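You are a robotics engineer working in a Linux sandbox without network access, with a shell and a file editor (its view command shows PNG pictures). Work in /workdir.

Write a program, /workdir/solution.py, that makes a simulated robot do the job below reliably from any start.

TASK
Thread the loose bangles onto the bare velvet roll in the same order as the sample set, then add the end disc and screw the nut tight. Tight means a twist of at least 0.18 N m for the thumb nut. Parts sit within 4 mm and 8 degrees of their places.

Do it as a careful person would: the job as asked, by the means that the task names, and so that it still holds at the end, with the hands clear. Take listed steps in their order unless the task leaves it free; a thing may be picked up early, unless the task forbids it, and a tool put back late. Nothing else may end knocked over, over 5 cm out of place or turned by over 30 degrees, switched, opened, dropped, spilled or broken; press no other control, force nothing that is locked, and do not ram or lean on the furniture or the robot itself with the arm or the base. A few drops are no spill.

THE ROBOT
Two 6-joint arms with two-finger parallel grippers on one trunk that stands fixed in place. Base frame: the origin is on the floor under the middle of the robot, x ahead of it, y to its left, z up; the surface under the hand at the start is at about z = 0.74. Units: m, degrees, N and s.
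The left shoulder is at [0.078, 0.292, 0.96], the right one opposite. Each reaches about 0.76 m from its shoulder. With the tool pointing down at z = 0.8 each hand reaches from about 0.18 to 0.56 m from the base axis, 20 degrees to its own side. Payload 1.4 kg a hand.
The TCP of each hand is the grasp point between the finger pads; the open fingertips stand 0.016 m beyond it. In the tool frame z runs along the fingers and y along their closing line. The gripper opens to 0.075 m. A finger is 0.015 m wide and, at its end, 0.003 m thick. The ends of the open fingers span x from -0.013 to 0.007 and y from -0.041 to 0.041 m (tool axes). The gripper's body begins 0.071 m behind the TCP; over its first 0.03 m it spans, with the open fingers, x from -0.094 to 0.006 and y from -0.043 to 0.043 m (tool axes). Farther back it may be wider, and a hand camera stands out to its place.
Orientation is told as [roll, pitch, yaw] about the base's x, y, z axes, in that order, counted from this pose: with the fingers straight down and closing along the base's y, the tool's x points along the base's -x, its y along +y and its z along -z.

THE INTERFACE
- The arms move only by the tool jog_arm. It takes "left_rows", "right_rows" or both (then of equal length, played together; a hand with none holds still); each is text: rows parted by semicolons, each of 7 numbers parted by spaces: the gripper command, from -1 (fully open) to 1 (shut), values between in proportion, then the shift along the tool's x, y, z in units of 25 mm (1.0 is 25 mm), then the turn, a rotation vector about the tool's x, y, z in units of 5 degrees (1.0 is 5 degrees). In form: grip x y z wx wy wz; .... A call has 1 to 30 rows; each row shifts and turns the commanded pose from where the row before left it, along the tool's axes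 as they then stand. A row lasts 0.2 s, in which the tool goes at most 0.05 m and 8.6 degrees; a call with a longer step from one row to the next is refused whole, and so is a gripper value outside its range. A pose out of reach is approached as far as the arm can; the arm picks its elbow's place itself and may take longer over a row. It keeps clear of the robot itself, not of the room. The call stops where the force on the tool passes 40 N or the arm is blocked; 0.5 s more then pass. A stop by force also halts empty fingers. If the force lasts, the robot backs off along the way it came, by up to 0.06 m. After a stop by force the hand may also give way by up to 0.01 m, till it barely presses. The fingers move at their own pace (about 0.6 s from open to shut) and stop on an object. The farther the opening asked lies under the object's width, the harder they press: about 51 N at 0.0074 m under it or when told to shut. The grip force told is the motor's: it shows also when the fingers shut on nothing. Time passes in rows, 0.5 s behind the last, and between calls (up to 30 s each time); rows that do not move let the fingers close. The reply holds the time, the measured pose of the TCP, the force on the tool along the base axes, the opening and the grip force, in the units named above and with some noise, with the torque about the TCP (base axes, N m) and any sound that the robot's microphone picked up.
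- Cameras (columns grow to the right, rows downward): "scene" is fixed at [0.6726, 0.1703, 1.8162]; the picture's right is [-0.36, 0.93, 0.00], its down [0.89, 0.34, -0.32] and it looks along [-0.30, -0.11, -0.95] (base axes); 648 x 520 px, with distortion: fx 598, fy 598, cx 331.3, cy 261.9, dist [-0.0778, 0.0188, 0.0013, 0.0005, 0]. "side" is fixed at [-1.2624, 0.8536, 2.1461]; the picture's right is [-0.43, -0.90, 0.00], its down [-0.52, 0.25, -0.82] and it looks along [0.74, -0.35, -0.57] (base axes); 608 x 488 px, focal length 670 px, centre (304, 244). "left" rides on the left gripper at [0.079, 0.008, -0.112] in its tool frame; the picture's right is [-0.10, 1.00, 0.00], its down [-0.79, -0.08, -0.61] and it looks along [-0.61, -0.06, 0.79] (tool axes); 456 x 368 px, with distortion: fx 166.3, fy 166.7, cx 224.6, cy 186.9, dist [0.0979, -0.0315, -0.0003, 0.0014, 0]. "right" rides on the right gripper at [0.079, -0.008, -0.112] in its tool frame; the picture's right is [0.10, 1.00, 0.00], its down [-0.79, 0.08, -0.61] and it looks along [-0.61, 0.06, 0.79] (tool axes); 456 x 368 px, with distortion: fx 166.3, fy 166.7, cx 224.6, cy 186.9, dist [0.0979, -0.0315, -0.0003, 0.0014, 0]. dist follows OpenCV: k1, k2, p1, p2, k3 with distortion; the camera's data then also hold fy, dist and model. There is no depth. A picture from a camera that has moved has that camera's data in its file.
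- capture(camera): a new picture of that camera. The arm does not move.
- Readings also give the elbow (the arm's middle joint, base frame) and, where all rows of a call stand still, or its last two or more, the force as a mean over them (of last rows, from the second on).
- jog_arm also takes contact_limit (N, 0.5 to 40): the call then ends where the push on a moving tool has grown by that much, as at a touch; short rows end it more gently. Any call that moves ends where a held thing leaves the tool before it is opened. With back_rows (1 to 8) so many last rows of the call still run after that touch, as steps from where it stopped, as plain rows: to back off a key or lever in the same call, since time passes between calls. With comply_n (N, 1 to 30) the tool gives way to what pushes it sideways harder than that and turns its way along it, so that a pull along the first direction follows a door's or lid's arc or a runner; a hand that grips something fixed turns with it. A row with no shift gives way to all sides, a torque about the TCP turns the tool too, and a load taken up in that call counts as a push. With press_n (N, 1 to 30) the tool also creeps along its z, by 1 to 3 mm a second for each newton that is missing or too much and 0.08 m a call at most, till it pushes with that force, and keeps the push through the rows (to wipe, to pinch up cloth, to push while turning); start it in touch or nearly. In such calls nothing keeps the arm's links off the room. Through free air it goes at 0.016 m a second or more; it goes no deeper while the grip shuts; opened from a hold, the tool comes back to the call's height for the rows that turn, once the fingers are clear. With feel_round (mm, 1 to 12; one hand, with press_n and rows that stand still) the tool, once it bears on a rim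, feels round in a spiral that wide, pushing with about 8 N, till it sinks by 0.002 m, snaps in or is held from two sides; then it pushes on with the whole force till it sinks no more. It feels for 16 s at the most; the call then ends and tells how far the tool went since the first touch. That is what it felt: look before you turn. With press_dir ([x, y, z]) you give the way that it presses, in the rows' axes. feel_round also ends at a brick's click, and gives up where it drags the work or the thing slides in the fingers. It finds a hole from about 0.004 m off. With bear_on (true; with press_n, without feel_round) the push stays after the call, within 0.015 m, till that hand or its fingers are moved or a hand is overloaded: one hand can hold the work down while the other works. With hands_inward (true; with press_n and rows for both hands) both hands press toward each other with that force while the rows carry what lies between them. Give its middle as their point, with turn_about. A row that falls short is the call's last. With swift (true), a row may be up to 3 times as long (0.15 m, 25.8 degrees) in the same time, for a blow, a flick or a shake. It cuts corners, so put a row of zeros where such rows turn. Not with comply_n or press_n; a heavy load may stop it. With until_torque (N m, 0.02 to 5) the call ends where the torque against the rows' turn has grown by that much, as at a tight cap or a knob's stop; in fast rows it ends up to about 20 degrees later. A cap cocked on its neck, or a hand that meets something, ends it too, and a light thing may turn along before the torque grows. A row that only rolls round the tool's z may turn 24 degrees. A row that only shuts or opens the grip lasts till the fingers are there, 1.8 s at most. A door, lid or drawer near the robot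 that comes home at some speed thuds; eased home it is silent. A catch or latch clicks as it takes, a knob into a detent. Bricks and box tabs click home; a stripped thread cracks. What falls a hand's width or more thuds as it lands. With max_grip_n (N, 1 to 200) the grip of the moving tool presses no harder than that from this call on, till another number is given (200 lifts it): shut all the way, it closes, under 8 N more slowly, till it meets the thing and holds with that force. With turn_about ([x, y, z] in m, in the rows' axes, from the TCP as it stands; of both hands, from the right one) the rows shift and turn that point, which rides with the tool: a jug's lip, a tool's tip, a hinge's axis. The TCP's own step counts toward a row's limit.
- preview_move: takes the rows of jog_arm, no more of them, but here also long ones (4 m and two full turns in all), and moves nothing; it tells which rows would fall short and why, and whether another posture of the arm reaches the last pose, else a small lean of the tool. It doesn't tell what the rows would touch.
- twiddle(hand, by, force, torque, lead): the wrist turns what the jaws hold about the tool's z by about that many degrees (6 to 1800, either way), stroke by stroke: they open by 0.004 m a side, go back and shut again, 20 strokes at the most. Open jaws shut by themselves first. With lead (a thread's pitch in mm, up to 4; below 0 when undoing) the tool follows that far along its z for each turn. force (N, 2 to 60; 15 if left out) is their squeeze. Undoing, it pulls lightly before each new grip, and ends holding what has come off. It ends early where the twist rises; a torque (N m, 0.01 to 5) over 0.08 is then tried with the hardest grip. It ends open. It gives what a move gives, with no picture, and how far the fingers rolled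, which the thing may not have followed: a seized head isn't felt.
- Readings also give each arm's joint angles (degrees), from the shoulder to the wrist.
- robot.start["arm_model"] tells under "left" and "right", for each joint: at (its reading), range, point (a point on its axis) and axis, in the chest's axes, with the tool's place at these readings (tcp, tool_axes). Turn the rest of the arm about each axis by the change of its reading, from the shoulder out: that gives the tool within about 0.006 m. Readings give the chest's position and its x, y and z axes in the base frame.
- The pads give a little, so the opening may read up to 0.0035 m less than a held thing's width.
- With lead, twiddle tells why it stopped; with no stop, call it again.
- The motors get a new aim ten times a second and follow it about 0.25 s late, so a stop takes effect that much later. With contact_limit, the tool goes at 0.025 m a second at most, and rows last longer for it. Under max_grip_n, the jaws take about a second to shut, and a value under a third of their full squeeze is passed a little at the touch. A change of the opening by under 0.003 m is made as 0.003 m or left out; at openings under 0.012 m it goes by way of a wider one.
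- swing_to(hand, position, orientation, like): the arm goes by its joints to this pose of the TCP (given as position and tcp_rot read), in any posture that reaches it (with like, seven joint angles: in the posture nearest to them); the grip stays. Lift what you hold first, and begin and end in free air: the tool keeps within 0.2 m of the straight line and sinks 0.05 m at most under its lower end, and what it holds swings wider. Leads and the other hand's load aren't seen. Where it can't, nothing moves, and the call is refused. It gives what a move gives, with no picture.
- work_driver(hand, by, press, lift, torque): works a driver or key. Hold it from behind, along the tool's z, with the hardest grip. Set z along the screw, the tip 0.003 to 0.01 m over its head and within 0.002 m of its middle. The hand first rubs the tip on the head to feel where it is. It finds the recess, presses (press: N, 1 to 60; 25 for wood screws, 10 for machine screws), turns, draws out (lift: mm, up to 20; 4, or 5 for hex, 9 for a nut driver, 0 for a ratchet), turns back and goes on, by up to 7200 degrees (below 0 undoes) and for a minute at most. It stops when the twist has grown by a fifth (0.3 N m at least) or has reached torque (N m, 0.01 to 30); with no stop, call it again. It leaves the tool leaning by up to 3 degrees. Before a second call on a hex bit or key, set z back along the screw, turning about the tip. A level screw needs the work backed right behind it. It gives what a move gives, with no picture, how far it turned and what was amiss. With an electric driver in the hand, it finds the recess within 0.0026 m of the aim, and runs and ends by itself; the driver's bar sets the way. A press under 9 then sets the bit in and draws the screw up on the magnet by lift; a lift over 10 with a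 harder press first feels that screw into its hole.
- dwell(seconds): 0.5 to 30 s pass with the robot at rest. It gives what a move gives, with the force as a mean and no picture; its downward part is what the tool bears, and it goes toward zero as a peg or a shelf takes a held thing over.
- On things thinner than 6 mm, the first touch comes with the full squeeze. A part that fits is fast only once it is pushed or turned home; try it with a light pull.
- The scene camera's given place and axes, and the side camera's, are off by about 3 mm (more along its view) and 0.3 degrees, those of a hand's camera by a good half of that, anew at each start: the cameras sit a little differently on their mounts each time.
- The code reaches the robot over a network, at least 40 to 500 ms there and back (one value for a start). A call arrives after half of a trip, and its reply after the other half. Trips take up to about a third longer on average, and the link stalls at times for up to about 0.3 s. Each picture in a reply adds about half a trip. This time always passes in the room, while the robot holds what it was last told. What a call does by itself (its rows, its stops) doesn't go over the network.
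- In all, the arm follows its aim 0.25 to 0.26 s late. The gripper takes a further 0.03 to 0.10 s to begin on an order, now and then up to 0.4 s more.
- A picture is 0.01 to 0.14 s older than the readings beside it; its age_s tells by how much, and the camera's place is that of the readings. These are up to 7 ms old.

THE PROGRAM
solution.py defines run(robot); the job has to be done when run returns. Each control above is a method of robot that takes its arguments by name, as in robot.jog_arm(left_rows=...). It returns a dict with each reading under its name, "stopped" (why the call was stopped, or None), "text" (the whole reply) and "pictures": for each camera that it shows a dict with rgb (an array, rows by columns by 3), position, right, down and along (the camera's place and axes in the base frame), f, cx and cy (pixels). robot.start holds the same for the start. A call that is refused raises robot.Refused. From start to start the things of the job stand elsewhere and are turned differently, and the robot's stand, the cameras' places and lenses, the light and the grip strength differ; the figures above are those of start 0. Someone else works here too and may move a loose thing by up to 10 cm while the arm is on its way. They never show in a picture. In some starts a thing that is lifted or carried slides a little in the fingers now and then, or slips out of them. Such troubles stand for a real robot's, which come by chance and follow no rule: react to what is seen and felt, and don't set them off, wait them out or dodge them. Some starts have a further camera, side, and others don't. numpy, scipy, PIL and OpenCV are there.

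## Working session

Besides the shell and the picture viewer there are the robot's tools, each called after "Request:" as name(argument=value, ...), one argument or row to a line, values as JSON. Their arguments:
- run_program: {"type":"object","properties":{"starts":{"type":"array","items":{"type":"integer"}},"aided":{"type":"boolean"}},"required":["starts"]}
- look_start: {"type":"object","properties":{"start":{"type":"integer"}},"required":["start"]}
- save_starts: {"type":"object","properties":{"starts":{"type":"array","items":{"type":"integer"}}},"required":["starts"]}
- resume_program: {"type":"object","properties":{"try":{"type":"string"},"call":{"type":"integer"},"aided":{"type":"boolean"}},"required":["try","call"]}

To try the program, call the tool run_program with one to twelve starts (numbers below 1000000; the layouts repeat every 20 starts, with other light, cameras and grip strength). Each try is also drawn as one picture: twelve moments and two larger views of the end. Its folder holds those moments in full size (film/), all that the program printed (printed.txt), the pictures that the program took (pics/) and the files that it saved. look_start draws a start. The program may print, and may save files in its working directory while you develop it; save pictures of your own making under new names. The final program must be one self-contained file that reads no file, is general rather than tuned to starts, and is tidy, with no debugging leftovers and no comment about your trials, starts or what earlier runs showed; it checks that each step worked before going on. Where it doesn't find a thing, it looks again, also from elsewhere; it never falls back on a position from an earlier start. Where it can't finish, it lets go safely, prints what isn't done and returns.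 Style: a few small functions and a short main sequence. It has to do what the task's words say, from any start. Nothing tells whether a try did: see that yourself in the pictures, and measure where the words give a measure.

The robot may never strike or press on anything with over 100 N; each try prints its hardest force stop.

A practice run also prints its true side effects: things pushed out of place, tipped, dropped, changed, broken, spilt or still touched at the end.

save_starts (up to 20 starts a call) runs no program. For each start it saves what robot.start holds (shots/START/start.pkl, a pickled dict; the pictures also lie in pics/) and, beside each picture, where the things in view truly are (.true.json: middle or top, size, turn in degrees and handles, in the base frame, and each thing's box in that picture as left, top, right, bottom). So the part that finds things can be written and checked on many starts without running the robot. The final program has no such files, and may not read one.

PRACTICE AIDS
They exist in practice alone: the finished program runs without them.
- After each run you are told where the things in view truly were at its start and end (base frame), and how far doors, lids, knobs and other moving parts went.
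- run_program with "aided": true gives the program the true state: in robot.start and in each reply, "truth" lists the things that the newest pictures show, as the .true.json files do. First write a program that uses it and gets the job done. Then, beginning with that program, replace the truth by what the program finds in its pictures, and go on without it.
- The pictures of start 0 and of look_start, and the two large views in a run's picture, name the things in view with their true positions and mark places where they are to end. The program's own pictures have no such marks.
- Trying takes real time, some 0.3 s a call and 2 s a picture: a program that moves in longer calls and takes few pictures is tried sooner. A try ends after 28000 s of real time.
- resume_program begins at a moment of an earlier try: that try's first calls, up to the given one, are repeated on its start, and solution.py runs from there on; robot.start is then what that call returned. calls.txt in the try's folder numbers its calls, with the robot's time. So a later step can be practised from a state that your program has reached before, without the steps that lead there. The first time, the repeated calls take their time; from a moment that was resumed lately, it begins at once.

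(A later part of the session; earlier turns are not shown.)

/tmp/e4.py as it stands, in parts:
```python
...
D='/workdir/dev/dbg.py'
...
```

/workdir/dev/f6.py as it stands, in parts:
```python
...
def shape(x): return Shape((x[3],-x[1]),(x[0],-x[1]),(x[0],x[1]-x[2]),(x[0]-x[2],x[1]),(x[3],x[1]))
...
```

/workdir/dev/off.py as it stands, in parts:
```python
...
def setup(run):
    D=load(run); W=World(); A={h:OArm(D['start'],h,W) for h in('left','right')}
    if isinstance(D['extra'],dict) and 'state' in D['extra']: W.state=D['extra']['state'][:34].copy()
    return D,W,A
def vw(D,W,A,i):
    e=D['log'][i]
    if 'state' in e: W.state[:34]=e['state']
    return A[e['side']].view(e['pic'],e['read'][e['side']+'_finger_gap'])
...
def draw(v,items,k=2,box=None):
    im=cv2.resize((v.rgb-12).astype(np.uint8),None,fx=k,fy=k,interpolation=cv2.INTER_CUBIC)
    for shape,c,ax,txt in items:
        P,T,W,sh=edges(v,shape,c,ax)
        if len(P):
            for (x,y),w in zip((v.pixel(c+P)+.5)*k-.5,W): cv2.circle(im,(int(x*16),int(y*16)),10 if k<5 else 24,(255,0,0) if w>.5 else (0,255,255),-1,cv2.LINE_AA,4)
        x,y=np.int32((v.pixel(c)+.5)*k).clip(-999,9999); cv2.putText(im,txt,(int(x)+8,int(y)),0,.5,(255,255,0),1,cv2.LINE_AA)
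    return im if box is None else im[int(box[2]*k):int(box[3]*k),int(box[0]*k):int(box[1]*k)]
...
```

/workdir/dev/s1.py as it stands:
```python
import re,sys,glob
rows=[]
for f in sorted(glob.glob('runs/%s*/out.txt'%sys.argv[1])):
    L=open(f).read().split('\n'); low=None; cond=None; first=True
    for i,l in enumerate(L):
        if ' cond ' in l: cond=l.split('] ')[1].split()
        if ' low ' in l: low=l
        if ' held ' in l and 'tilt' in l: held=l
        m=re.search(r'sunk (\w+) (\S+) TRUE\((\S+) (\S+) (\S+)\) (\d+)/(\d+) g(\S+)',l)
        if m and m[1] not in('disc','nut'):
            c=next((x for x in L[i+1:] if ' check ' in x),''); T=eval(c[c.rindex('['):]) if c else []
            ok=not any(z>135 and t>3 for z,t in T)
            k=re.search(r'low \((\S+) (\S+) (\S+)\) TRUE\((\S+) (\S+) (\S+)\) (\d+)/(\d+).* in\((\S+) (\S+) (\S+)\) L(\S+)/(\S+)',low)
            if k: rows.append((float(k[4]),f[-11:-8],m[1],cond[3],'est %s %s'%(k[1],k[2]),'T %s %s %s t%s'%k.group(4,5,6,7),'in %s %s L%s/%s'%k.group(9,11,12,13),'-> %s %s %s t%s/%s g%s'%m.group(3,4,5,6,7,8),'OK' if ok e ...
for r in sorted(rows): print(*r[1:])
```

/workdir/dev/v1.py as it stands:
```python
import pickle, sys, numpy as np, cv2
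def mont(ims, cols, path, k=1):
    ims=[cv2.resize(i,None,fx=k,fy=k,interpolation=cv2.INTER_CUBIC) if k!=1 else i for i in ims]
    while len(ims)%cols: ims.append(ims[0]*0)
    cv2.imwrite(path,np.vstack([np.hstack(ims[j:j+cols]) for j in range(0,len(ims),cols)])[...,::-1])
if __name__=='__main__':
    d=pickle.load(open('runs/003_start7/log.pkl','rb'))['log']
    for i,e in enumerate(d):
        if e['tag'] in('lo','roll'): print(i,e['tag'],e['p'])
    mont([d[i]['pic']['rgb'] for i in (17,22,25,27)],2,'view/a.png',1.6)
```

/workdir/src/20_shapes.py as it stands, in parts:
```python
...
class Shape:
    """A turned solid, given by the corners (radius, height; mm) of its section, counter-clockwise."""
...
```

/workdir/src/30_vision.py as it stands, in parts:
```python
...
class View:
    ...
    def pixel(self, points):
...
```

```bash
cd /workdir; sed -n 330,600p src/60_job.py; cat dev/modes.py dev/dbg.py dev/rec.py
```

```text
    kind, centre, lean = arm.held
    R = tool_axes(yaw, lean)
    p = arm.world.stands["roll"].place + (ROLL_TOP + height) * UP - R @ centre
    arm.visit(p + HOVER * UP, R)
    if kind != "nut":
        value, *pose = plan_watch(arm, p, R)
        dbg('watch', value, yaw, heading(pose[1][:, 2]), apart(pose[0], p))
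        if value < -50:
            raise Setback("the other hand cannot watch the roll")
        arm.other.visit(*pose, alone=False)
    for step, (miss, sure) in zip(range(10), offsets(arm, kind != "nut")):
        if abs(arm.held.lean - lean) > 12:
            raise Setback(f"the {kind} part has turned in the fingers")
        if (sure or step > 4) and np.hypot(*(miss - SHIFT)[:2]) < within * (1 + step / 10) and abs(miss[2] - height) < 0.003:
            return miss[2]
        (here, axes), R = arm.true(arm.q), tool_axes(yaw, arm.held.lean)
        goal = here + (axes - R) @ arm.held.centre - miss + height * UP + SHIFT
        if step:
            arm.settle(goal, R, 0.0005)
        else:
            arm.settle(goal + 0.008 * UP, R, 0.002)
    raise Setback(f"the {kind} part cannot be centred over the roll")


def fetch(arms, kind):
    """Get a part into a hand that can bring it onto the roll; returns that arm and its yaw there."""
    world = arms[0].world
    roll = world.stands["roll"]
    for _ in range(3):
        caught, world.caught = world.caught, None
        arm = pick(arms, caught or find_part(arms, kind))
        value, yaw = plan_carry(arm, roll.place + (NUT_SET if kind == "nut" else ROLL_TOP) * UP, arm.held.lean, roll, 0.06)
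        if value > -50 and -6 < arm.held.lean < 38:
            return arm, yaw
        set_down(arm)
    raise Setback(f"no hand can bring the {kind} part to the roll")


def put_bangle(arm, yaw):
    """Lower a bangle over the roll's bevel, from where it slides down."""
    half = HEIGHT[arm.held.kind] / 2
    underside = ROLL_TOP + centre_over(arm, yaw, half - 0.0035, 0.0007) - half
    sunk = arm.sink(max(0, underside - max(SINK, stack_height(arm.world) + 0.001)))
    dbg('sunk', arm, sunk)


def put_disc(arm, yaw):
    """Lower the disc over the stud onto the roll."""
    for _ in range(3):
        centre_over(arm, yaw, STUD_TOP - ROLL_TOP + HEIGHT["disc"] / 2 + 0.004, 0.0006)
        sunk = arm.sink(0.024)
        dbg('sunk', arm, sunk)
        if sunk > 0.014:
            return
    raise Setback("the disc does not go over the stud")


def put_nut(arm, yaw):
    """Set the nut on the stud, where it centres itself."""
    above = centre_over(arm, yaw, NUT_SET - ROLL_TOP + 0.005, 0.0007) + ROLL_TOP - NUT_SET
    sunk = arm.sink(above + 0.001)
    dbg('sunk', arm, sunk)


def is_caught(view, roll, kind, least):
    """Does the part hang aslant on the roll? If so it is noted, to be taken again."""
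    world, sight = view.arm.world, caught_part(view, roll, kind)
    dbg('caught', view, roll, sight, kind)
    if sight.quality > least and angle(sight.axis, roll.axis) > 9:
        world.caught = Thing(world, sight)
        world.take_in(view, {world.caught: sight})
        return True


def bangle_is_on(arms, kind, watcher):
    """Has the bangle come down onto the stack?"""
    below, votes = stack_height(arms[0].world), []
    for view, roll in side_looks(arms, "roll", watcher):
        votes.append(0.5 - velvet_share(view, roll, below + 0.002, below + HEIGHT[kind] - 0.002))
        dbg('vote', votes[-1])
        if is_caught(view, roll, kind, 0.45):
            return False
        if not -0.7 < sum(votes) < 0.3:
            break
    if not votes:
        raise Setback("the roll is not in sight")
    return sum(votes) > 0


def cap_height(arms, kind, watcher=None):
    """The height above the roll's foot at which the disc or the nut sits on it; None if it does not."""
    for view, roll in itertools.islice(side_looks(arms, "roll", watcher), 3):
        cap = cap_on(view, roll, kind)
        dbg('cap', view, roll, cap)
        height = (cap.centre - roll.centre) @ roll.axis
        if kind == "nut" and is_caught(view, roll, kind, max(0.55, cap.quality + 0.05)):
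            return None
        if cap.quality > (0.55 if kind == "nut" else 0.45) and angle(cap.axis, roll.axis) < 8 and (kind == "nut" or height < 0.171):
            return height


def free_hands(arms):
    """After a setback: lay down what a hand still holds, and open it."""
    for arm in arms:
        for _ in range(2):
            with contextlib.suppress(Setback):
                if arm.held:
                    set_down(arm)
        arm.grip(OPEN)
        arm.held = None


def add(arms, kind):
    """Put one part on the roll, and see that it is there."""
    world = arms[0].world
    put, is_on = dict(disc=(put_disc, cap_height), nut=(put_nut, cap_height)).get(kind, (put_bangle, bangle_is_on))
    for _ in range(9):
        at_roll, watcher = bool(world.caught), None
        try:
            arm, yaw = fetch(arms, kind)
            at_roll = True
            put(arm, yaw)
            let_go(arm)
            watcher = None if arm.other.parked else arm.other
        except Setback as reason:
            print(f"{reason}; trying again")
            free_hands(arms)
        if at_roll and is_on(arms, kind, watcher):
            world.stack += (kind,)
            return
    raise Setback(f"the {kind} part does not get onto the roll")


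# ---------------------------------------------------------------- screwing the nut tight

class Strokes:
    """The strokes by which one hand turns the nut, and what they have taught about the arm."""

    def __init__(self, arms):
        self.home = arms[0].world.stands["roll"].place
        value, self.arm, self.axes = plan_strokes(arms, self.home + NUT_HOME * UP)
        dbg('strokes', value, self.arm.side, len(self.axes), np.degrees(np.arcsin(-self.axes[0, 2, 0])))
        if value < -50:
            raise Setback("the nut is out of reach")
        self.lags = np.zeros((len(self.axes), 3))  # by how much the hand trails at each step
        self.free = []  # the twists read while the nut ran freely

    def places(self):
        """Where the tool stands at each step; the roll is loose, and is steered back as it wanders."""
        view = self.arm.look()
        roll = find_stand(view, "roll")
        nut = roll.centre + (NUT_HOME + 0.002) * roll.axis
        cap = cap_on(view, roll, "nut")
        dbg('stroke', view, roll, nut, cap)
        if cap.quality < 0.55 and caught_part(view, roll, "nut").quality > cap.quality + 0.1:
            raise Setback("the nut sits aslant")
        back = ((self.home - roll.centre) * [0.5, 0.5, 0]).clip(-0.003, 0.003) * (len(self.free) > 2)
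        return holding("nut", nut, UP, self.axes) + np.linspace(0, 1, len(self.axes))[:, None] * back

    def sweep(self, places, push):
        """Turn the hand round the nut, and tell the twist at each step."""
        arm = self.arm
        for p, R, lag in zip(places, self.axes, self.lags):
            arm.follow([arm.angles(p + lag + push, R)])
            here, tool = arm.true(arm.q)
            miss = (p + R @ GRIP - here - tool @ GRIP) * [1, 1, 0]
            lag[:] = (lag + 0.5 * miss).clip(-0.008, 0.008)
            dbg('twist', arm, miss)
            yield arm.reply["torque"][2]

    def rehearse(self):
        """Two strokes over the nut with open fingers, since the first real one could drag it off the stud."""
        places = self.places() + 0.012 * UP
        for _ in range(2):
            self.arm.settle(places[0], self.axes[0])
            list(self.sweep(places, 0))
            dbg('nut', self.arm)
            self.arm.follow(self.arm.angles(places, self.axes)[::-1])

    def turn(self):
        """One clockwise stroke, pressing the roll onto the board; has the twist risen well above the free run's?"""
        arm, places = self.arm, self.places()
        arm.settle(places[0], self.axes[0], 0.0015)
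        push = arm.true(arm.aim)[0][2] - places[0, 2] - 0.11 * apart(places[0], arm.chain.shoulder) ** 2
        arm.grip(*SQUEEZE["nut"])
        if arm.reply["finger_gap"] < arm.gap + 0.0017:
            raise Setback("the nut is not between the fingers")
        twists, rises = [], [0]
        for i, twist in enumerate(self.sweep(places, push * UP)):
            twists.append(twist)
            rises.append(twist - np.median([run[i] for run in self.free[-5:]]) if len(self.free) > 2 else 0)
            tight = rises[-1] > 0.24 or min(rises[-2:]) > 0.15
            if tight:
                break
        else:
            self.free.append(twists)
        dbg('nut', arm, max(rises))
        arm.follow([arm.angles(places[i] + self.lags[i] + 0.002 * UP, self.axes[i])])
        arm.grip(0.05)
        arm.follow(arm.angles(places + 0.004 * UP, self.axes)[i::-1])
        return tight

    def screw_down(self):
        arm = self.arm
        arm.grip(0.05)
        arm.visit(holding("nut", arm.world.stands["roll"].place + NUT_HOME * UP, UP, self.axes[0]) + HOVER * UP, self.axes[0])
        if not self.free and DRY:
            self.rehearse()
        if not any(self.turn() for _ in range(10 * 360 // STEP // (len(self.axes) - 1))):
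            raise Setback("the nut does not come tight")
        let_go(arm)


def tighten(arms):
    """Turn the nut till it is down on the disc and tight; if it comes off the stud, it is put on again."""
    world, strokes = arms[0].world, None
    for _ in range(5):
        try:
            if not strokes or apart(strokes.home, world.stands["roll"].place) > 0.025:
                strokes = Strokes(arms)
            strokes.screw_down()
            tight = True
        except Setback as reason:
            print(f"{reason}; trying again")
            tight = free_hands(arms)
        height = cap_height(arms, "nut")
        if not height:
            world.stack, strokes = world.stack[:-1], None
            add(arms, "nut")
        elif tight and height < (NUT_HOME + NUT_SET) / 2:
            return
    raise Setback("the nut does not come tight")


# ---------------------------------------------------------------- the job

def start_up(arms):
    """Lift both hands away from whatever stands before them, and park them."""
    for arm in arms:
        if arm.true(arm.q)[0][2] < TRAVEL - 0.01:
            arm.slide([-0.025, 0, 0.03])
        arm.park()


def run(robot):
    world = World()
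    arms = [Arm(robot, side, world) for side in ("left", "right")]
    arms[0].other, arms[1].other = arms[::-1]
    try:
        start_up(arms)
        survey(arms)
        world.parts = read_sample(arms) + ("disc", "nut")
        for kind in world.parts:
            dbg('=====', kind)
            add(arms, kind)
        tighten(arms)
        print("The set is threaded and the nut is tight.")
    except (Setback, robot.Refused) as reason:
        print(f"Not finished: {reason}. On the roll: {', '.join(world.stack) or 'nothing'}; the nut is not tight.")
        free_hands(arms)
    for arm in arms:
        with contextlib.suppress(Setback):
            arm.park()

# ======== DEV ONLY: test modes by start number ========
import os as _os
_START=int(_os.getcwd().split('start')[-1]) if 'start' in _os.getcwd() else 0
SHIFT=np.zeros(3); SINK=.140
_LIMIT=(1100,2400) if _START//100==3 else (2800,5000); DRY=_START%2==0
if _START//100==3: read_sample=lambda arms:()
if _START//100==5:
    _centre=centre_over; _rng=np.random.default_rng(_START); _done=set()
    def centre_over(arm,yaw,height,within):
        global SHIFT,SINK
        n=len(arm.world.stack); s=np.zeros(3)
        if arm.held.kind in BANGLES:
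            SINK=[.146,.136][(n+_START)%2]
            if n not in _done: s=np.array([(0,0,0),(2,0,0),(-2,0,0),(0,1.4,0),(0,-1.4,0),(0,0,0)][_rng.integers(6)])/1000
            _done.add(n); print('cond',arm.held.kind,n,SINK,_mm(s))
        SHIFT=turn(UP,yaw)@s
        return _centre(arm,yaw,height,within)


# ======== DEV ONLY: debugging hook ========
_EXTRA=[]; _G={}; _AIDED=False
def _mm(v): return '(%s)'%' '.join('%+.1f'%x for x in np.asarray(v)*1000)
def _true(name,near):
    T=[t for e in _LOG[-2:][::-1] for t in (e['truth'] or []) if name in t['name']]
    return min(T,key=lambda t:round(np.linalg.norm(np.array(t['centre'])-near)/.2)) if name=='bare' and T else min(T,key=lambda t:np.linalg.norm(np.array(t['centre'])-near)) if T else None
def _tr(name,near):
    t=_true(name,near); return '' if t is None else 'T%s tilt %d'%(_mm(near-t['centre']),t['tilt'])
def _note(v):
    e=v.entry; e.setdefault('state',v.state); e['stack']=v.arm.world.stack; e['stands']={k:t.place for k,t in v.arm.world.stands.items()}; return e['note']
_look=Arm.look
def _look2(self):
    v=_look(self); v.entry=_LOG[-1]; v.state=self.world.state[:34].copy(); _note(v); return v
Arm.look=_look2
def _item(N,shape,c,ax): N.setdefault('items',[]).append((shape.corner*1000,shape.squeeze,c,ax))
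def dbg(what,*a):
    if a and isinstance(a[0],View): v=a[0]; N=_note(v)
    if what=='read': N['read']=tuple(a[1]); _item(N,stand(*(v.arm.world.stack if a[1].kind=='roll' else FULL)),*a[1][1:3]); print('read',a[1].kind,'q%.2f'%a[1].quality,' '.join(a[2]))
    elif what in('inspect','track'):
        s,t=a[1:]; N[what]=s and tuple(s)
        if s: _item(N,SHAPES[s.kind],s.centre,s.axis)
        print(what,v.entry['side'],t.kind,t.place.round(3),'tilt %.0f'%angle(t.axis,UP),*(['none'] if s is None else [s.kind,'q%.2f'%s.quality,'d',_mm(s.centre-t.place),'tilt %.0f'%angle(s.axis,UP)]),_tr(t.kind,t.place),_G.pop('miss',''))
    elif what=='grip':
        arm,t=a; p,R=arm.true(arm.q); print('grip miss',_mm(p-holding(t.kind,t.place,t.axis,R)))
    elif what=='settle': arm,miss=a; _G['n']=_G.get('n',0)*('miss' in _G)+1; _G['miss']='m%d'%_G['n']+_mm(turn(UP,-arm.q[0]).dot(-miss))
    elif what=='held':
        s,arm=a[1:]; p,R=v.tool; N['held']=tuple(s); _item(N,held_part(arm)[0],s.centre,s.axis)
        N['msg']='q%.2f in%s L%.1f/%.0f g%.1f'%(s.quality,_mm(R.T@(s.centre-p)),np.degrees(np.arcsin(-R[:,0]@s.axis)),np.degrees(np.arcsin(R[:,1]@s.axis)),v.gap*1000)
        if apart(s.centre,v.arm.world.stands['roll'].place)>.03 or s.quality<.35: print('held',s.kind,N['msg'],_tr(s.kind,s.centre))
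    elif what=='lower':
        own,miss,m1,v2,other,part,arm=a[1:]; _item(N,stand(),*own[1:3]); sh,beside,ax=held_part(arm); q=0
        if v2: beside,q=part.centre,part.quality; N2=_note(v2); _item(N2,stand(),*other[1:3]); _item(N2,sh,beside,ax)
        else: other=own
        y=unit(v.tool[1][:,1]*[1,1,0]); F=np.array([np.cross(y,UP),y,UP]); k=arm.held.kind; t=_true(k,beside); r=_true('bare',own.centre); extra=''; N['miss']=miss
        if t and r: N['true']=np.array(t['centre'])-r['centre']+(.09-ROLL_TOP)*UP; extra='TRUE%s %d/%d'%(_mm(F@N['true']),t['tilt'],r['tilt'])
        print('  low',_mm(F@miss),extra,'own%+.1f'%((F@m1)[0]*1000),'q%.2f/%.2f/%.2f'%(own.quality,other.quality,q),N['msg'],_G.pop('miss',''))
    elif what=='stand':
        s,t=a[1:]; N['stand']=tuple(s); r=_true('bare' if s.kind=='roll' else 'sample',s.centre)
        if s.quality<.5 or apart(s.centre,t.place)>.008: print('stand',v.entry['side'],s.kind,'q%.2f'%s.quality,_mm(s.centre-t.place),r and r['centre'])
    elif what=='map': print('map',' '.join(sorted('%s(%.2f,%.2f)'%(t.kind,*t.place[:2]) for t in a[0].things)))
    elif what=='sunk':
        arm,d=a; k=arm.held.kind; s=''
        if _AIDED:
            v=(arm if arm.other.parked else arm.other).look(); t=_true(k,held_part(arm)[1]); r=_true('bare',UP); y=unit(arm.true(arm.q)[1][:,1]*[1,1,0]); F=np.array([np.cross(y,UP),y,UP])
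            if t and r: s='TRUE%s %d/%d'%(_mm(F@(np.array(t['centre'])-r['centre']+.09*UP)),t['tilt'],r['tilt'])
        print('sunk',k,'%.1f'%(d*1000),s,'g%.1f'%(arm.reply['finger_gap']*1000))
    elif what=='vote': _G['vote']=a[0]
    elif what=='caught':
        roll,c,k=a[1:]; vote=_G.pop('vote',0); _item(N,stand(*v.arm.world.stack),*roll[1:3]); _item(N,SHAPES[k],c.centre,c.axis); N['check']=(tuple(roll),vote,tuple(c))
        T=[t for t in v.entry['truth'] or [] if k in t['name'] and apart(np.array(t['centre']),roll.centre)<.03]
        print('check',k,'q%.2f vote %+.2f'%(roll.quality,vote),'caught z%.0f tilt %.0f q%.2f'%((c.centre-roll.centre)[2]*1000,angle(c.axis,UP),c.quality),[(round(t['centre'][2]*1000-751),t['tilt']) for t in T])
    elif what=='cap':
        roll,s=a[1:]; _item(N,stand(*v.arm.world.stack),*roll[1:3]); _item(N,SHAPES[s.kind],s.centre,s.axis); t=_true(s.kind,s.centre); print('cap',s.kind,'q%.2f/%.2f'%(roll.quality,s.quality),_mm(s.centre-roll.centre),'tilt %.0f'%angle(s.axis,roll.axis),t and (t['centre'],t['tilt']))
    elif what=='stroke':
        roll,nut,cap=a[1:]; _item(N,stand(*v.arm.world.stack),*roll[1:3]); _item(N,SHAPES['nut'],cap.centre,cap.axis); t=_true('nut',nut); r=_true('bare',nut); _G['s']='stroke q%.2f/%.2f h%.0f'%(roll.quality,cap.quality,(cap.centre-roll.centre)[2]*1000)+(' T%s nut z%.3f %4.0f roll %s %4.0f/%d'%(_mm(nut-t['centre']),t['centre'][2],t['yaw'],r['centre'][:2],r['yaw'],r['tilt']) if t and r else '')
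    elif what=='twist': arm,miss=a; _G.setdefault('tw',[]).append((arm.reply['torque'][2],np.linalg.norm(miss)*1000,*arm.reply['force']))
    elif what=='nut':
        W=np.array(_G.pop('tw')); print(_G.pop('s','dry'),'tw',' '.join('%3.0f'%x for x in W[:,0]*100),'| miss %.1f/%.1f f %.0f %.0f %.0f'%(W[:,1].mean(),W[:,1].max(),*W[:,2:].mean(0)),'rise %.2f'%a[1] if a[1:] else '')
    elif what!='pic': print(what,*(np.round(x,3) if isinstance(x,(float,np.ndarray)) else x for x in a))


# ======== DEV ONLY: recording wrapper ========
import pickle as _pickle, builtins as _b, traceback as _tb, time as _time
np.set_printoptions(precision=4,suppress=True,linewidth=220)
_LIMIT=globals().get('_LIMIT',(3600,5400)); _W0=_time.time()
_OUT=open('out.txt','w'); _LOG=[]; _N=[0,0.]
def print(*a,**k): _b.print('[%d|%d|%.0f]'%(_N[0],len(_LOG),_N[1]),*a,file=_OUT,flush=True)
class _Rec:
    def __init__(s,robot): s._r=robot; s.start=robot.start; s.Refused=robot.Refused; s.last=dict(robot.start); s.truth=robot.start.get('truth')
    def __getattr__(s,name):
        f=getattr(s._r,name)
        def call(**k):
            r=f(**k); _N[0]+=1
            if r.get('truth') is not None: s.truth=r['truth']
            if name=='capture':
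                _LOG.append(dict(call=_N[0],side=k['camera'],pic=r['pictures'][k['camera']],truth=r.get('truth'),read={a:b for a,b in s.last.items() if a.startswith(('left','right'))},note={}))
            else: s.last=r; _N[1]=r.get('time_s',0)
            if r.get('stopped') and 'left the tool' not in r['stopped']:
                h='left' if 'left hand' in r['stopped'] else 'right'
                print('STOPPED',r['stopped'][:100],r[h+'_position'],r[h+'_tcp_rot'],r[h+'_force'],[f.name for f in _tb.extract_stack()[-7:-1]])
            for l in r.get('text','').split('\n') if name!='capture' else []:
                if l and not l.startswith(('time_s','left_','right_','chest ','stopped','truth','left joints allow','right joints allow')): print('TEXT',l[:250])
            if _N[1]>_LIMIT[0] or _time.time()-_W0>_LIMIT[1]: raise RuntimeError('dev limit')
            return r
        return call
_run=run
def run(robot):
    global _AIDED; _AIDED=robot.start.get('truth') is not None
    rec=_Rec(robot); t0=_time.process_time(); w0=_time.time()
    try: _run(rec)
    except Exception: print(_tb.format_exc())
    finally:
        print('cpu %.0f wall %.0f'%(_time.process_time()-t0,_time.time()-w0)); _pickle.dump(dict(log=_LOG,start=robot.start,extra=globals().get('_EXTRA')),open('log.pkl','wb'))
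```

```bash
cd /workdir; grep -h "trying again\|STOPPED\|Not finished" runs/029_*/out.txt | sed 's/^\[[^]]*\] //' | cut -c1-70 | sed -E 's/(gold|teal|pearl|blue|green|ruby)/RING/' | sort | uniq -c | sort -rn; grep -c "grip miss" runs/029_*/out.txt; cat dev/r.sh; python3 dev/s1.py 029_start5 | head -90
```

```text
     18 the RING part is not in the fingers; trying again
     17 the hand does not get to the RING part; trying again
     15 the RING part is not where it was; trying again
      6 the RING part has turned in the fingers; trying again
      6 no RING part is found within reach; trying again
      4 the nut part is not where it was; trying again
      3 the roll does not show; trying again
      2 the nut sits aslant; trying again
      2 Not finished: the RING part does not get onto the roll. On the roll: g
      2 Not finished: the RING part does not get onto the roll. On the roll: 
      1 the roll is not under the nut part; trying again
      1 the right arm stopped: it would meet the robot or leave its reach; try
      1 the left arm stopped: stopped in row 8 (left hand): the force on the t
      1 the disc part is not where it was; trying again
      1 STOPPED stopped in row 8 (left hand): the force on the tool passed its
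      1 STOPPED stopped in row 30 (right hand): the arm was blocked; the comma
      1 STOPPED stopped in row 27 (right hand): the arm was blocked (hand on s
runs/029_start320/out.txt:3
runs/029_start323/out.txt:5
runs/029_start325/out.txt:3
runs/029_start327/out.txt:5
runs/029_start336/out.txt:4
runs/029_start338/out.txt:2
runs/029_start525/out.txt:14
runs/029_start526/out.txt:15
runs/029_start527/out.txt:18
runs/029_start528/out.txt:19
runs/029_start530/out.txt:26
runs/029_start535/out.txt:19
#!/bin/bash
# r.sh RUNDIR [from] [max]: ring summary
grep -v -e ' low ' -e ' track ' -e 'grip miss' -e ' watch ' -e 'left the tool' -e ' inspect ' -e ' held ' -e '=====' -e heard -e '^  ' -e '^$' /workdir/runs/$1/out.txt | sed -e 's/^\[[0-9]*|/[/' -e 's/; trying again//' | cut -c1-${4:-130} | tail -n +${2:-1} | head -${3:-50}
527 pearl 0.136 est -0.7 +0.1 T -4.1 +0.1 +3.0 t1 in +0.4 +14.3 L16.7/0 -> -2.2 -0.4 +154.0 t4/0 g58.4 caught
527 pearl 0.136 est -1.9 -0.1 T -2.2 -0.4 +4.0 t1 in +1.5 +13.2 L16.6/0 -> -1.2 -0.7 +154.0 t5/0 g58.7 caught
528 pearl 0.146 est -2.8 +0.3 T -2.2 +0.3 +1.0 t2 in +0.7 +12.7 L16.9/-1 -> -1.0 -0.3 +155.0 t2/0 g58.4 OK
526 blue 0.136 est +0.2 +0.5 T -1.4 -0.2 +4.0 t4 in +2.1 +8.8 L3.3/-0 -> -1.4 -0.2 +156.0 t4/0 g57.7 OK
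526 teal 0.136 est -2.0 +0.1 T -1.4 -0.1 +5.0 t2 in +2.9 +12.9 L14.9/-1 -> -0.7 -0.7 +156.0 t4/0 g58.5 caught
526 pearl 0.146 est +0.2 +0.2 T -0.8 +0.6 +3.0 t4 in +2.7 +12.7 L18.1/1 -> -0.8 +0.6 +155.0 t2/0 g57.7 OK
535 pearl 0.136 est -0.1 +0.7 T -0.8 +0.6 +2.0 t3 in +2.5 +10.5 L18.0/0 -> +1.4 +0.2 +153.0 t11/0 g58.5 caught
528 ruby 0.136 est +0.0 +1.3 T -0.6 +1.9 +10.0 t2 in +2.5 +3.9 L19.2/-1 -> +1.9 +0.6 +162.0 t4/0 g57.0 caught
530 green 0.146 est -0.2 -0.3 T -0.4 -0.9 +1.0 t2 in +3.1 +8.1 L16.2/0 -> +0.9 -0.4 +155.0 t1/0 g57.0 OK
530 pearl 0.146 est +0.6 -1.3 T -0.4 -0.9 +3.0 t2 in +2.1 +11.7 L18.1/0 -> +0.0 +0.0 +155.0 t1/0 g57.5 OK
535 blue 0.146 est -0.3 +0.8 T -0.4 +2.8 +1.0 t2 in +1.7 +10.9 L23.3/0 -> +0.6 +0.8 +157.0 t4/0 g57.4 OK
525 gold 0.136 est +0.3 -1.2 T +0.0 -1.4 +3.0 t2 in +0.2 +10.9 L17.3/0 -> +2.1 -0.6 +153.0 t10/0 g58.6 caught
525 pearl 0.136 est -0.5 -0.0 T +0.0 +0.0 +2.0 t5 in +2.7 +12.5 L15.5/2 -> +0.0 +0.0 +148.0 t4/0 g58.0 OK
525 teal 0.146 est -0.7 -1.7 T +0.0 -1.0 +4.0 t3 in +3.6 +8.3 L2.5/1 -> +1.0 +0.0 +156.0 t2/0 g58.3 OK
526 green 0.146 est +0.1 +0.6 T +0.0 +0.0 +2.0 t6 in +0.9 +10.9 L21.3/-1 -> +0.7 -0.7 +155.0 t2/0 g57.0 OK
526 ruby 0.136 est +0.8 +0.3 T +0.0 +0.0 +8.0 t3 in +4.1 +7.5 L22.1/1 -> +2.8 +0.4 +162.0 t9/0 g58.5 caught
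526 teal 0.136 est -0.3 +0.4 T +0.0 +0.0 +3.0 t3 in +3.0 +9.6 L18.4/-0 -> +1.4 +0.1 +150.0 t12/0 g58.5 OK
527 gold 0.136 est +0.1 +0.3 T +0.0 +0.0 +0.0 t1 in +4.2 +12.2 L16.8/0 -> +1.9 -0.6 +155.0 t5/0 g56.8 caught
528 blue 0.136 est -0.3 -0.2 T +0.0 +0.0 +3.0 t3 in +1.3 +11.9 L25.0/2 -> +0.0 +0.0 +149.0 t2/0 g58.4 OK
528 blue 0.136 est -0.7 +0.1 T +0.0 +0.0 +2.0 t2 in +3.9 +9.4 L27.5/0 -> +1.3 -0.6 +153.0 t9/0 g58.8 OK
528 pearl 0.146 est +0.5 +0.3 T +0.0 +0.0 +2.0 t3 in +1.9 +13.3 L28.3/-1 -> +2.2 +0.4 +153.0 t10/0 g58.1 caught
528 ruby 0.136 est -0.4 +0.5 T +0.0 +0.0 +8.0 t2 in +4.3 +8.0 L15.2/1 -> +1.0 +0.3 +151.0 t1/0 g58.4 OK
528 teal 0.136 est +0.3 +0.1 T +0.0 +0.0 +4.0 t1 in +0.2 +11.6 L17.6/-0 -> +1.0 +0.3 +156.0 t2/0 g58.8 OK
530 blue 0.136 est -0.1 -0.3 T +0.0 +0.0 +3.0 t3 in +4.1 +7.6 L16.6/1 -> +1.3 +0.4 +149.0 t11/0 g58.3 OK
530 green 0.146 est +0.1 +0.4 T +0.0 +0.0 +2.0 t1 in +3.0 +12.5 L30.0/0 -> +0.9 -0.4 +156.0 t1/0 g57.3 OK
530 ruby 0.136 est +0.4 +0.2 T +0.0 +0.0 +11.0 t2 in -1.0 +11.1 L34.0/1 -> +2.2 +0.0 +162.0 t4/0 g57.8 OK
530 teal 0.136 est -0.3 +0.4 T +0.0 +0.0 +2.0 t2 in +2.6 +9.7 L17.2/-1 -> +0.0 +0.0 +152.0 t3/0 g58.3 OK
530 teal 0.136 est -0.5 -0.0 T +0.0 +0.0 +4.0 t2 in +2.7 +9.6 L17.3/-1 -> +0.0 +0.0 +148.0 t1/0 g58.3 OK
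535 pearl 0.136 est +0.1 -0.2 T +0.0 +0.0 +2.0 t2 in +0.7 +15.0 L18.8/-0 -> +0.0 +0.0 +143.0 t2/0 g58.2 OK
535 pearl 0.136 est -0.6 -0.1 T +0.0 +0.0 +1.0 t2 in +1.1 +13.7 L20.5/0 -> +1.4 +0.2 +155.0 t4/0 g57.4 caught
535 pearl 0.136 est -0.7 +0.3 T +0.0 +0.0 +3.0 t2 in -1.8 +11.4 L16.1/-0 -> +0.8 -0.6 +155.0 t2/0 g58.3 OK
535 teal 0.146 est +0.6 -0.3 T +0.0 +0.0 +2.0 t2 in +2.0 +10.8 L17.5/0 -> +0.8 -0.6 +156.0 t5/0 g58.3 OK
525 pearl 0.136 est -0.3 -1.2 T +0.2 -1.4 +2.0 t2 in +1.1 +11.8 L17.6/-2 -> +2.2 -0.5 +156.0 t3/0 g56.7 caught
535 green 0.136 est +0.3 -1.7 T +0.2 -1.4 +1.0 t3 in +2.7 +9.9 L17.5/1 -> +1.6 -1.3 +152.0 t13/0 g57.4 caught
527 teal 0.146 est -0.4 +1.3 T +0.3 +1.0 +3.0 t1 in +2.4 +10.8 L17.4/0 -> +1.2 +0.7 +156.0 t2/0 g57.8 OK
530 blue 0.136 est +0.4 +1.5 T +0.4 +0.9 +6.0 t2 in +2.5 +11.1 L17.6/0 -> +2.2 -0.0 +156.0 t6/0 g58.0 caught
530 teal 0.136 est +0.3 +1.0 T +0.4 +0.9 +3.0 t2 in +1.0 +11.2 L21.2/-1 -> +2.2 -0.0 +156.0 t6/0 g57.8 caught
528 green 0.146 est -0.2 +0.8 T +0.6 +1.3 +1.0 t1 in +3.4 +14.1 L24.3/1 -> +1.9 +0.6 +155.0 t3/0 g57.7 OK
535 blue 0.146 est +0.1 +0.2 T +0.6 +0.8 +3.0 t4 in +1.9 +10.9 L24.1/-3 -> +2.2 -0.4 +155.0 t4/0 g58.0 caught
535 blue 0.146 est +0.5 +1.3 T +0.6 +0.8 +3.0 t2 in +0.3 +9.4 L1.3/0 -> +0.0 +0.0 +157.0 t1/0 g57.4 OK
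535 pearl 0.136 est +0.6 -0.7 T +0.6 +0.8 +4.0 t5 in -1.0 +16.1 L8.3/1 -> +1.4 +0.2 +150.0 t19/0 g58.3 caught
526 gold 0.146 est +0.3 +1.0 T +0.7 +0.8 +2.0 t2 in +4.1 +10.6 L26.6/2 -> +1.4 +0.1 +155.0 t2/0 g57.7 OK
526 ruby 0.136 est +0.7 +0.5 T +0.7 -0.7 +10.0 t5 in +3.3 +4.7 L22.3/-1 -> +5.0 -0.5 +161.0 t15/0 g58.5 caught
535 green 0.136 est +1.3 +0.3 T +0.8 -0.6 +3.0 t1 in +0.3 +11.8 L29.1/0 -> +1.4 +0.2 +155.0 t4/0 g57.1 OK
535 ruby 0.146 est +2.2 +0.2 T +0.8 -0.6 +8.0 t4 in +0.5 +5.9 L19.2/-0 -> +0.8 -0.6 +161.0 t2/0 g58.3 OK
528 gold 0.146 est +0.5 +0.1 T +1.0 +0.3 +1.0 t2 in +4.8 +9.1 L18.0/0 -> -1.0 -0.3 +154.0 t1/0 g58.1 OK
525 pearl 0.136 est +0.3 +0.2 T +1.4 +0.2 +2.0 t3 in +10.3 +7.5 L18.1/-1 -> +2.8 +0.4 +150.0 t22/0 g58.3 caught
525 pearl 0.136 est -0.9 +0.3 T +1.4 +0.2 +1.0 t2 in +0.6 +12.7 L34.1/0 -> +2.2 -0.4 +150.0 t21/0 g58.3 caught
526 pearl 0.146 est +1.9 -0.2 T +1.4 +0.1 +3.0 t3 in +3.6 +11.0 L19.6/-0 -> +1.4 +0.1 +155.0 t2/0 g57.7 caught
535 blue 0.146 est +1.6 -0.4 T +1.6 -1.2 +4.0 t3 in +2.3 +7.0 L17.7/-1 -> +2.2 -0.4 +155.0 t5/0 g58.2 caught
528 blue 0.136 est +2.0 +0.2 T +1.9 +0.6 +4.0 t1 in +0.5 +10.0 L5.0/1 -> +2.2 -0.3 +156.0 t8/0 g58.8 caught
528 green 0.146 est +1.6 +0.2 T +1.9 +0.6 +2.0 t1 in +0.4 +11.1 L12.4/0 -> +3.2 -0.0 +154.0 t12/0 g57.7 caught
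530 gold 0.146 est +1.5 +0.0 T +2.2 -0.0 +1.0 t1 in +3.2 +11.3 L24.7/-0 -> +2.2 -0.0 +154.0 t8/0 g58.3 caught
535 gold 0.136 est +2.3 +0.0 T +2.2 -0.4 +2.0 t1 in +2.2 +11.2 L16.8/-0 -> +2.8 +0.4 +155.0 t6/0 g57.9 caught
528 blue 0.136 est +2.5 -0.0 T +3.2 -0.0 +2.0 t2 in +2.4 +7.9 L17.4/1 -> +3.2 -0.0 +152.0 t21/0 g58.4 caught
527 blue 0.146 est -2.4 -0.5 T +3.7 +2.1 +2.0 t1 in +2.8 +10.9 L17.4/-0 -> +3.4 +1.2 +156.0 t2/6 g58.1 OK
527 green 0.136 est -0.1 +0.2 T +6.8 +2.4 +2.0 t1 in +0.7 +11.2 L16.4/-0 -> +7.8 +2.1 +150.0 t22/6 g58.4 caught
527 ruby 0.146 est +0.3 -0.2 T +7.7 +5.0 +9.0 t1 in +1.7 +10.4 L19.5/-1 -> +8.4 +3.8 +161.0 t6/7 g58.1 caught
```

```bash
cd /workdir; for r in runs/029_start5*; do echo "== $r"; grep -B3 "not in the fingers\|does not get to\|not where it was" $r/out.txt | grep -v '^--' | awk '/track/{t=$0} /held/{h=$0} /grip miss/{g=$0} /trying again/{ if (t ~ /0\.[89][0-9]* *\]/) w="ROLL"; else w="BOARD"; if (w=="BOARD") {print "   " substr(t,1,150); if ($0 ~ /fingers/) print "   " substr(h,1,120); if ($0 ~ /get to/) print "   " g; print w, $0} else n++; t=""} END{print n " on roll"}'; done 2>&1 | cut -c1-170 | head -120
```

```text
== runs/029_start525
   [182|48|482] track left teal [0.255 0.422 0.749] tilt 9 teal q0.50 d (+1.4 +4.5 -0.9) tilt 7 T(+6.1 -0.2 +2.9) tilt 1 m2(+0.9 +0.7 +0.2)
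   [187|49|488] held teal q0.31 in(+0.1 +0.5 +8.7) L21.0/2 g58.0 T(-0.9 -3.2 +41.2) tilt 0
BOARD [187|49|488] the teal part is not in the fingers; trying again
   
   [440|123|1061] held pearl q0.27 in(+3.0 -3.8 +24.2) L39.7/1 g58.3 T(-14.4 -0.2 +53.9) tilt 24
BOARD [440|123|1061] the pearl part is not in the fingers; trying again
   
   [529|151|1251] held pearl q0.31 in(-1.5 +0.2 +14.0) L41.5/-4 g58.6 T(+7.4 +1.6 +38.1) tilt 19
BOARD [529|151|1251] the pearl part is not in the fingers; trying again
3 on roll
== runs/029_start526
   [111|35|324] track left teal [0.357 0.366 0.746] tilt 0 teal q0.74 d (+0.0 -0.8 -0.9) tilt 2 T(-8.4 -2.1 -0.5) tilt 0 m6(+6.2 +2.4 +9.3)
   [111|35|324] grip miss (+5.5 +4.4 +9.5)
BOARD [111|35|324] the hand does not get to the teal part; trying again
   
   [302|90|754] held pearl q0.30 in(+5.7 -2.0 +9.5) L16.9/0 g58.1 T(-6.9 +13.9 +59.9) tilt 19
BOARD [302|90|754] the pearl part is not in the fingers; trying again
   [343|98|875] track right pearl [0.337 0.051 0.753] tilt 0 pearl q0.64 d (-0.1 +0.3 -0.1) tilt 2 T(-7.4 +0.2 -3.3) tilt 180 m6(+7.7 -2.0 +9.8)
   [343|98|875] grip miss (+6.4 +4.7 +9.3)
BOARD [343|98|875] the hand does not get to the pearl part; trying again
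   
   [547|163|1279] held ruby q0.29 in(-4.5 -0.6 +7.1) L15.5/-4 g58.1 T(-9.9 +13.9 +52.1) tilt 41
BOARD [547|163|1279] the ruby part is not in the fingers; trying again
5 on roll
== runs/029_start527
   
   [217|69|559] held pearl q0.27 in(-4.2 +0.3 +11.5) L29.3/-4 g58.4 T(+37.1 +8.0 +46.7) tilt 13
BOARD [217|69|559] the pearl part is not in the fingers; trying again
   [394|119|993] track left green [0.409 0.262 0.745] tilt 0 green q0.59 d (+1.0 -1.5 -1.2) tilt 3 T(-0.1 -1.6 -0.3) tilt 3 m6(+6.8 +9.4 +5.2)
   [394|119|993] grip miss (+7.2 +9.8 +5.2)
BOARD [394|119|993] the hand does not get to the green part; trying again
   
   [482|144|1190] held green q0.29 in(+4.9 +0.5 +14.4) L43.4/1 g58.1 T(+1.4 -4.0 +16.7) tilt 9
BOARD [482|144|1190] the green part is not in the fingers; trying again
7 on roll
== runs/029_start528
   [172|61|446] track left blue [0.25  0.188 0.758] tilt 0 blue q0.73 d (+2.1 +0.5 -0.1) tilt 1 T(-1.0 -3.2 +0.7) tilt 0 m1(+1.5 -0.6 -0.0)
   [177|62|451] held blue q0.29 in(-2.7 -0.2 +10.7) L32.1/0 g57.7 T(+1.9 -9.1 +39.1) tilt 0
BOARD [177|62|451] the blue part is not in the fingers; trying again
   
   [319|106|769] held green q0.26 in(-0.7 -0.0 +11.2) L40.3/4 g57.0 T(+10.2 -4.7 +34.1) tilt 14
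BOARD [319|106|769] the green part is not in the fingers; trying again
   [577|191|1419] track right pearl [ 0.429 -0.259  0.754] tilt 0 pearl q0.70 d (-0.7 -2.7 -0.8) tilt 2 T(-4.0 -3.5 -1.8) tilt 0 m6(+14.6 -27.9 +2.0)
   [577|191|1419] grip miss (+14.3 -26.4 +2.2)
BOARD [577|191|1419] the hand does not get to the pearl part; trying again
   [596|195|1473] track right pearl [ 0.425 -0.271  0.751] tilt 7 pearl q0.40 d (+4.5 +2.4 -1.2) tilt 7 T(-5.5 -2.4 -4.9) tilt 0 m6(+18.8 -29.1 +3.3)
   [596|195|1473] grip miss (+21.3 -28.2 +3.0)
BOARD [596|195|1473] the hand does not get to the pearl part; trying again
   [608|198|1509] track right pearl [ 0.443 -0.279  0.752] tilt 11 pearl q0.46 d (-3.2 +9.2 -1.2) tilt 14 T(-4.6 -5.7 -3.6) tilt 23 m1(+15.4 -28.4 +0.5)
BOARD [611|199|1518] the pearl part is not where it was; trying again
   [620|201|1550] track right pearl [ 0.44  -0.267  0.746] tilt 21 pearl q0.24 d (+1.0 -2.3 -0.8) tilt 21 T(-8.0 +6.2 -9.6) tilt 23 m1(+15.7 -36.9 -2.2)
BOARD [623|202|1559] the pearl part is not where it was; trying again
   [688|222|1786] track right pearl [ 0.444 -0.278  0.754] tilt 16 pearl q0.36 d (-1.8 -0.1 +2.0) tilt 17 T(-4.3 -5.2 -2.4) tilt 23 m6(+13.1 -32.3 +0.5)
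   [688|222|1786] grip miss (+9.2 -34.2 -0.2)
BOARD [688|222|1786] the hand does not get to the pearl part; trying again
   [706|226|1833] track right pearl [ 0.444 -0.266  0.751] tilt 20 pearl q0.53 d (-0.2 +5.1 +0.4) tilt 17 T(-3.5 +6.6 -4.6) tilt 22 m6(+16.2 -33.8 -0.8)
   [706|226|1833] grip miss (+8.4 -37.6 -1.4)
BOARD [706|226|1833] the hand does not get to the pearl part; trying again
   
   [826|262|2194] held pearl q0.30 in(-2.1 +0.0 +11.9) L39.0/4 g57.0 T(+13.8 -17.0 +41.4) tilt 17
BOARD [826|262|2194] the pearl part is not in the fingers; trying again
 on roll
== runs/029_start530
   
   [115|38|340] held gold q0.29 in(+26.4 -1.2 +27.5) L19.1/-0 g59.0 T(-13.9 -5.3 +5.6) tilt 18
BOARD [115|38|340] the gold part is not in the fingers; trying again
   [588|168|1546] track left green [0.396 0.235 0.757] tilt 0 green q0.76 d (-0.8 -0.2 -0.3) tilt 1 T(-10.3 +0.4 +1.3) tilt 0 m6(+7.2 +1.6 +2.2)
   [588|168|1546] grip miss (+7.7 +0.4 +2.3)
BOARD [588|168|1546] the hand does not get to the green part; trying again
   [605|172|1587] track left green [0.395 0.235 0.757] tilt 0 green q0.77 d (+5.4 +1.2 -1.0) tilt 1 T(-10.5 -0.2 +1.2) tilt 0 m6(+10.4 +4.1 +3.2)
   [605|172|1587] grip miss (+7.1 +2.6 +3.5)
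BOARD [605|172|1587] the hand does not get to the green part; trying again
9 on roll
== runs/029_start535
   
   [283|93|676] held pearl q0.26 in(-1.8 -0.6 +12.3) L35.9/-3 g57.1 T(-3.3 +3.9 +35.6) tilt 17
BOARD [283|93|676] the pearl part is not in the fingers; trying again
   [370|118|891] track right pearl [ 0.349 -0.469  0.757] tilt 0 pearl q0.59 d (+0.5 -0.5 -0.9) tilt 2 T(-9.2 +1.8 +0.6) tilt 0 m1(+0.5 -0.1 -0.5)
   [375|119|896] held pearl q0.27 in(+5.3 -1.9 +9.7) L-1.4/-19 g58.7 T(-17.9 +5.7 +31.9) tilt 0
BOARD [375|119|896] the pearl part is not in the fingers; trying again
   [731|232|1713] track left ruby [ 0.466 -0.03   0.76 ] tilt 0 ruby q0.29 d (-3.1 +1.6 +4.9) tilt 4 T(-9.9 +3.0 -3.3) tilt 0 m1(+9.1 +3.8 +2.5)
BOARD [733|233|1719] the ruby part is not where it was; trying again
   
   [845|266|1954] held green q0.29 in(+6.1 -2.8 +5.8) L19.0/2 g58.0 T(-1.1 -8.3 +33.9) tilt 21
BOARD [845|266|1954] the green part is not in the fingers; trying again
 on roll
```

```bash
cd /workdir; cat dev/sh.py | head -40; cat dev/off.py | head -60; sed -n '/^\[9[0-9]|\|^\[10[0-9]|\|^\[11[0-9]|\|^\[12[0-9]|\|^\[13[0-9]|/p' runs/029_start526/out.txt | cut -c1-170
```

```text
"""sh.py RUN idxlist [half=60] [k=3] [-n]: crops with the fits noted at run time (half>150: whole picture)"""
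from off import *
run=sys.argv[1]; D,W,A=setup(run); idx=eval(sys.argv[2]); args=[a for a in sys.argv[3:] if a[0]!='-']; s=int(args[0]) if args else 60; k=float(args[1]) if len(args)>1 else 3; ims=[]
for i in idx:
    e=D['log'][i]; v=vw(D,W,A,i); items=[]
    for corner,sq,c,ax in e['note'].get('items',[]):
        sh=Shape(*corner); sh.squeeze=sq; items.append((sh,c,ax,''))
    cx,cy=228,165
    if items: _,c,ax,_=max(items,key=lambda t:t[1][2]); cx,cy=v.pixel(c+(.12*ax if c[2]<.76 and len(items[0][0].corner)>7 else 0)).clip(s,[456-s,368-s]).astype(int)
    box=None if s>150 else (cx-s,cx+s,cy-s,cy+s)
    im=draw(v,items if '-n' not in sys.argv else [],k,box).copy(); cv2.putText(im,str(i),(4,16),0,.6,(255,255,0),2); ims.append(im)
mont(ims,max(1,1700//ims[0].shape[1]),'view/a.png')
import pickle,sys,glob,time
for f in ('10_geometry','20_shapes','30_vision','40_world'): exec(open(f'/workdir/src/{f}.py').read())
sys.path.insert(0,'/workdir/dev')
from v1 import mont
np.set_printoptions(precision=4,suppress=True,linewidth=220)
exec(open('/workdir/src/50_arm.py').read())
class _R:
    def __init__(s,start): s.start=start
class OArm(Arm):
    def __init__(s,start,side,world): super().__init__(_R(start),side,world)
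    def view(s,pic,gap=.075):
        v=View(dict(pic,gap=gap),s); return v
def setup(run):
    D=load(run); W=World(); A={h:OArm(D['start'],h,W) for h in('left','right')}
    if isinstance(D['extra'],dict) and 'state' in D['extra']: W.state=D['extra']['state'][:34].copy()
    return D,W,A
def vw(D,W,A,i):
    e=D['log'][i]
    if 'state' in e: W.state[:34]=e['state']
    return A[e['side']].view(e['pic'],e['read'][e['side']+'_finger_gap'])
def load(run): return pickle.load(open(f'/workdir/runs/{run}/log.pkl','rb'))
def kind_of(name):
    for k in list(HEIGHT)+['sample','roll']:
        if k in name: return k
def truths(T):
    return [(kind_of(t['name']),np.array([*t['centre'][:2],np.mean(t['foot_top_z']) if kind_of(t['name']) in HEIGHT else t['foot_top_z'][0]]),t['tilt']) for t in T if kind_of(t['name'])]
def draw(v,items,k=2,box=None):
    im=cv2.resize((v.rgb-12).astype(np.uint8),None,fx=k,fy=k,interpolation=cv2.INTER_CUBIC)
    for shape,c,ax,txt in items:
        P,T,W,sh=edges(v,shape,c,ax)
        if len(P):
            for (x,y),w in zip((v.pixel(c+P)+.5)*k-.5,W): cv2.circle(im,(int(x*16),int(y*16)),10 if k<5 else 24,(255,0,0) if w>.5 else (0,255,255),-1,cv2.LINE_AA,4)
        x,y=np.int32((v.pixel(c)+.5)*k).clip(-999,9999); cv2.putText(im,txt,(int(x)+8,int(y)),0,.5,(255,255,0),1,cv2.LINE_AA)
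    return im if box is None else im[int(box[2]*k):int(box[3]*k),int(box[0]*k):int(box[1]*k)]
def hue0(c): return c[0]-c[1],c[2]-c[1]
[90|29|277]   low (+0.3 +1.0 +0.9) TRUE(+0.7 +0.8 +2.0) 2/0 own-2.4 q0.71/0.82/0.60 q0.60 in(+4.1 +1.0 +10.6) L26.6/2 g57.7 m6(+0.0 -0.6 -0.5)
[92|30|280] sunk gold 8.3 TRUE(+1.4 +0.1 +155.0) 2/0 g57.7
[95|31|284] check gold q0.78 vote +0.50 caught z151 tilt 37 q0.38 [(27, 0)]
[95|31|284] ===== teal
[99|32|302] inspect left teal [0.357 0.367 0.745] tilt 0 teal q0.73 d (+1.2 +0.7 +0.2) tilt 2 T(-8.2 -0.9 -0.7) tilt 0 
[102|33|309] track left teal [0.357 0.367 0.745] tilt 0 teal q0.74 d (-0.6 -1.2 +0.6) tilt 2 T(-8.2 -0.9 -0.7) tilt 0 m1(+3.7 -1.5 -2.1)
[104|34|311] track left teal [0.357 0.366 0.746] tilt 0 teal q0.75 d (-0.0 -0.4 -0.1) tilt 2 T(-8.4 -1.8 -0.4) tilt 0 m1(+5.9 +3.3 +3.5)
[111|35|324] track left teal [0.357 0.366 0.746] tilt 0 teal q0.74 d (+0.0 -0.8 -0.9) tilt 2 T(-8.4 -2.1 -0.5) tilt 0 m6(+6.2 +2.4 +9.3)
[111|35|324] grip miss (+5.5 +4.4 +9.5)
[111|35|324] the hand does not get to the teal part; trying again
[116|36|339] inspect left teal [0.357 0.367 0.745] tilt 0 teal q0.74 d (-1.2 +1.4 -0.7) tilt 1 T(-7.9 -0.9 -1.3) tilt 0 
[119|37|346] track left teal [0.357 0.367 0.745] tilt 0 teal q0.72 d (-0.6 +0.4 -0.4) tilt 1 T(-7.9 -0.9 -1.3) tilt 0 m1(-1.3 -4.0 -6.5)
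[121|38|348] track left teal [0.357 0.367 0.745] tilt 0 teal q0.71 d (-0.3 -0.3 +0.2) tilt 1 T(-8.2 -0.6 -1.5) tilt 0 m1(+0.8 -1.3 -0.3)
[125|39|355] track left teal [0.357 0.367 0.745] tilt 0 teal q0.72 d (+1.6 -1.2 -0.4) tilt 1 T(-8.3 -0.8 -1.4) tilt 0 m3(+0.5 +1.7 +2.8)
[125|39|355] grip miss (-1.1 +2.6 +3.0)
[131|40|361] held teal q0.74 in(+3.4 +1.2 +12.2) L15.1/-1 g58.1 T(-7.2 -0.1 -1.0) tilt 2
[131|40|361] cond teal 1 0.136 (-2.0 +0.0 +0.0)
[134|40|376] watch 8.519 -48.169 37.584 0.16
[138|42|385]   low (-6.6 +7.2 +35.8) TRUE(-6.0 +6.8 +37.0) 2/0 own-5.6 q0.70/0.84/0.57 q0.72 in(+3.1 +1.3 +12.9) L14.6/-1 g58.1 
```

```bash
cd /workdir; cat > dev/mm.py <<'E'
"""mm.py half k RUN:idx,idx RUN:idx ... [-n]: crops from several runs"""
from off import *
s=int(sys.argv[1]); k=float(sys.argv[2]); ims=[]
for a in sys.argv[3:]:
    if a[0]=='-': continue
    run,idx=a.split(':'); run=glob.glob(f'/workdir/runs/{run.replace("_","_start")}')[0].split('/')[-1]; D,W,A=setup(run)
    for i in eval('['+idx+']'):
        e=D['log'][i]; v=vw(D,W,A,i); items=[]
        for corner,sq,c,ax in e['note'].get('items',[]):
            sh=Shape(*corner); sh.squeeze=sq; items.append((sh,c,ax,''))
        cx,cy=228,165
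        if items: _,c,ax,_=max(items,key=lambda t:t[1][2]); cx,cy=v.pixel(c+(.1*ax if c[2]<.76 and len(items[0][0].corner)>7 else 0)).clip(s,[456-s,368-s]).astype(int)
        box=None if s>150 else (cx-s,cx+s,cy-s,cy+s)
        im=draw(v,items if '-n' not in sys.argv else [],k,box).copy(); cv2.putText(im,run[-3:]+':'+str(i),(4,16),0,.55,(255,255,0),2); ims.append(im)
mont(ims,max(1,1700//ims[0].shape[1]),'view/a.png')
E
rm -f view/*.png; python3 dev/mm.py 80 2.1 029_525:47,48 029_528:60,61,190 029_535:117,118,231 029_526:97 029_527:118 029_530:167,171,36,37 029_528:194
```

```text
(no output)
```

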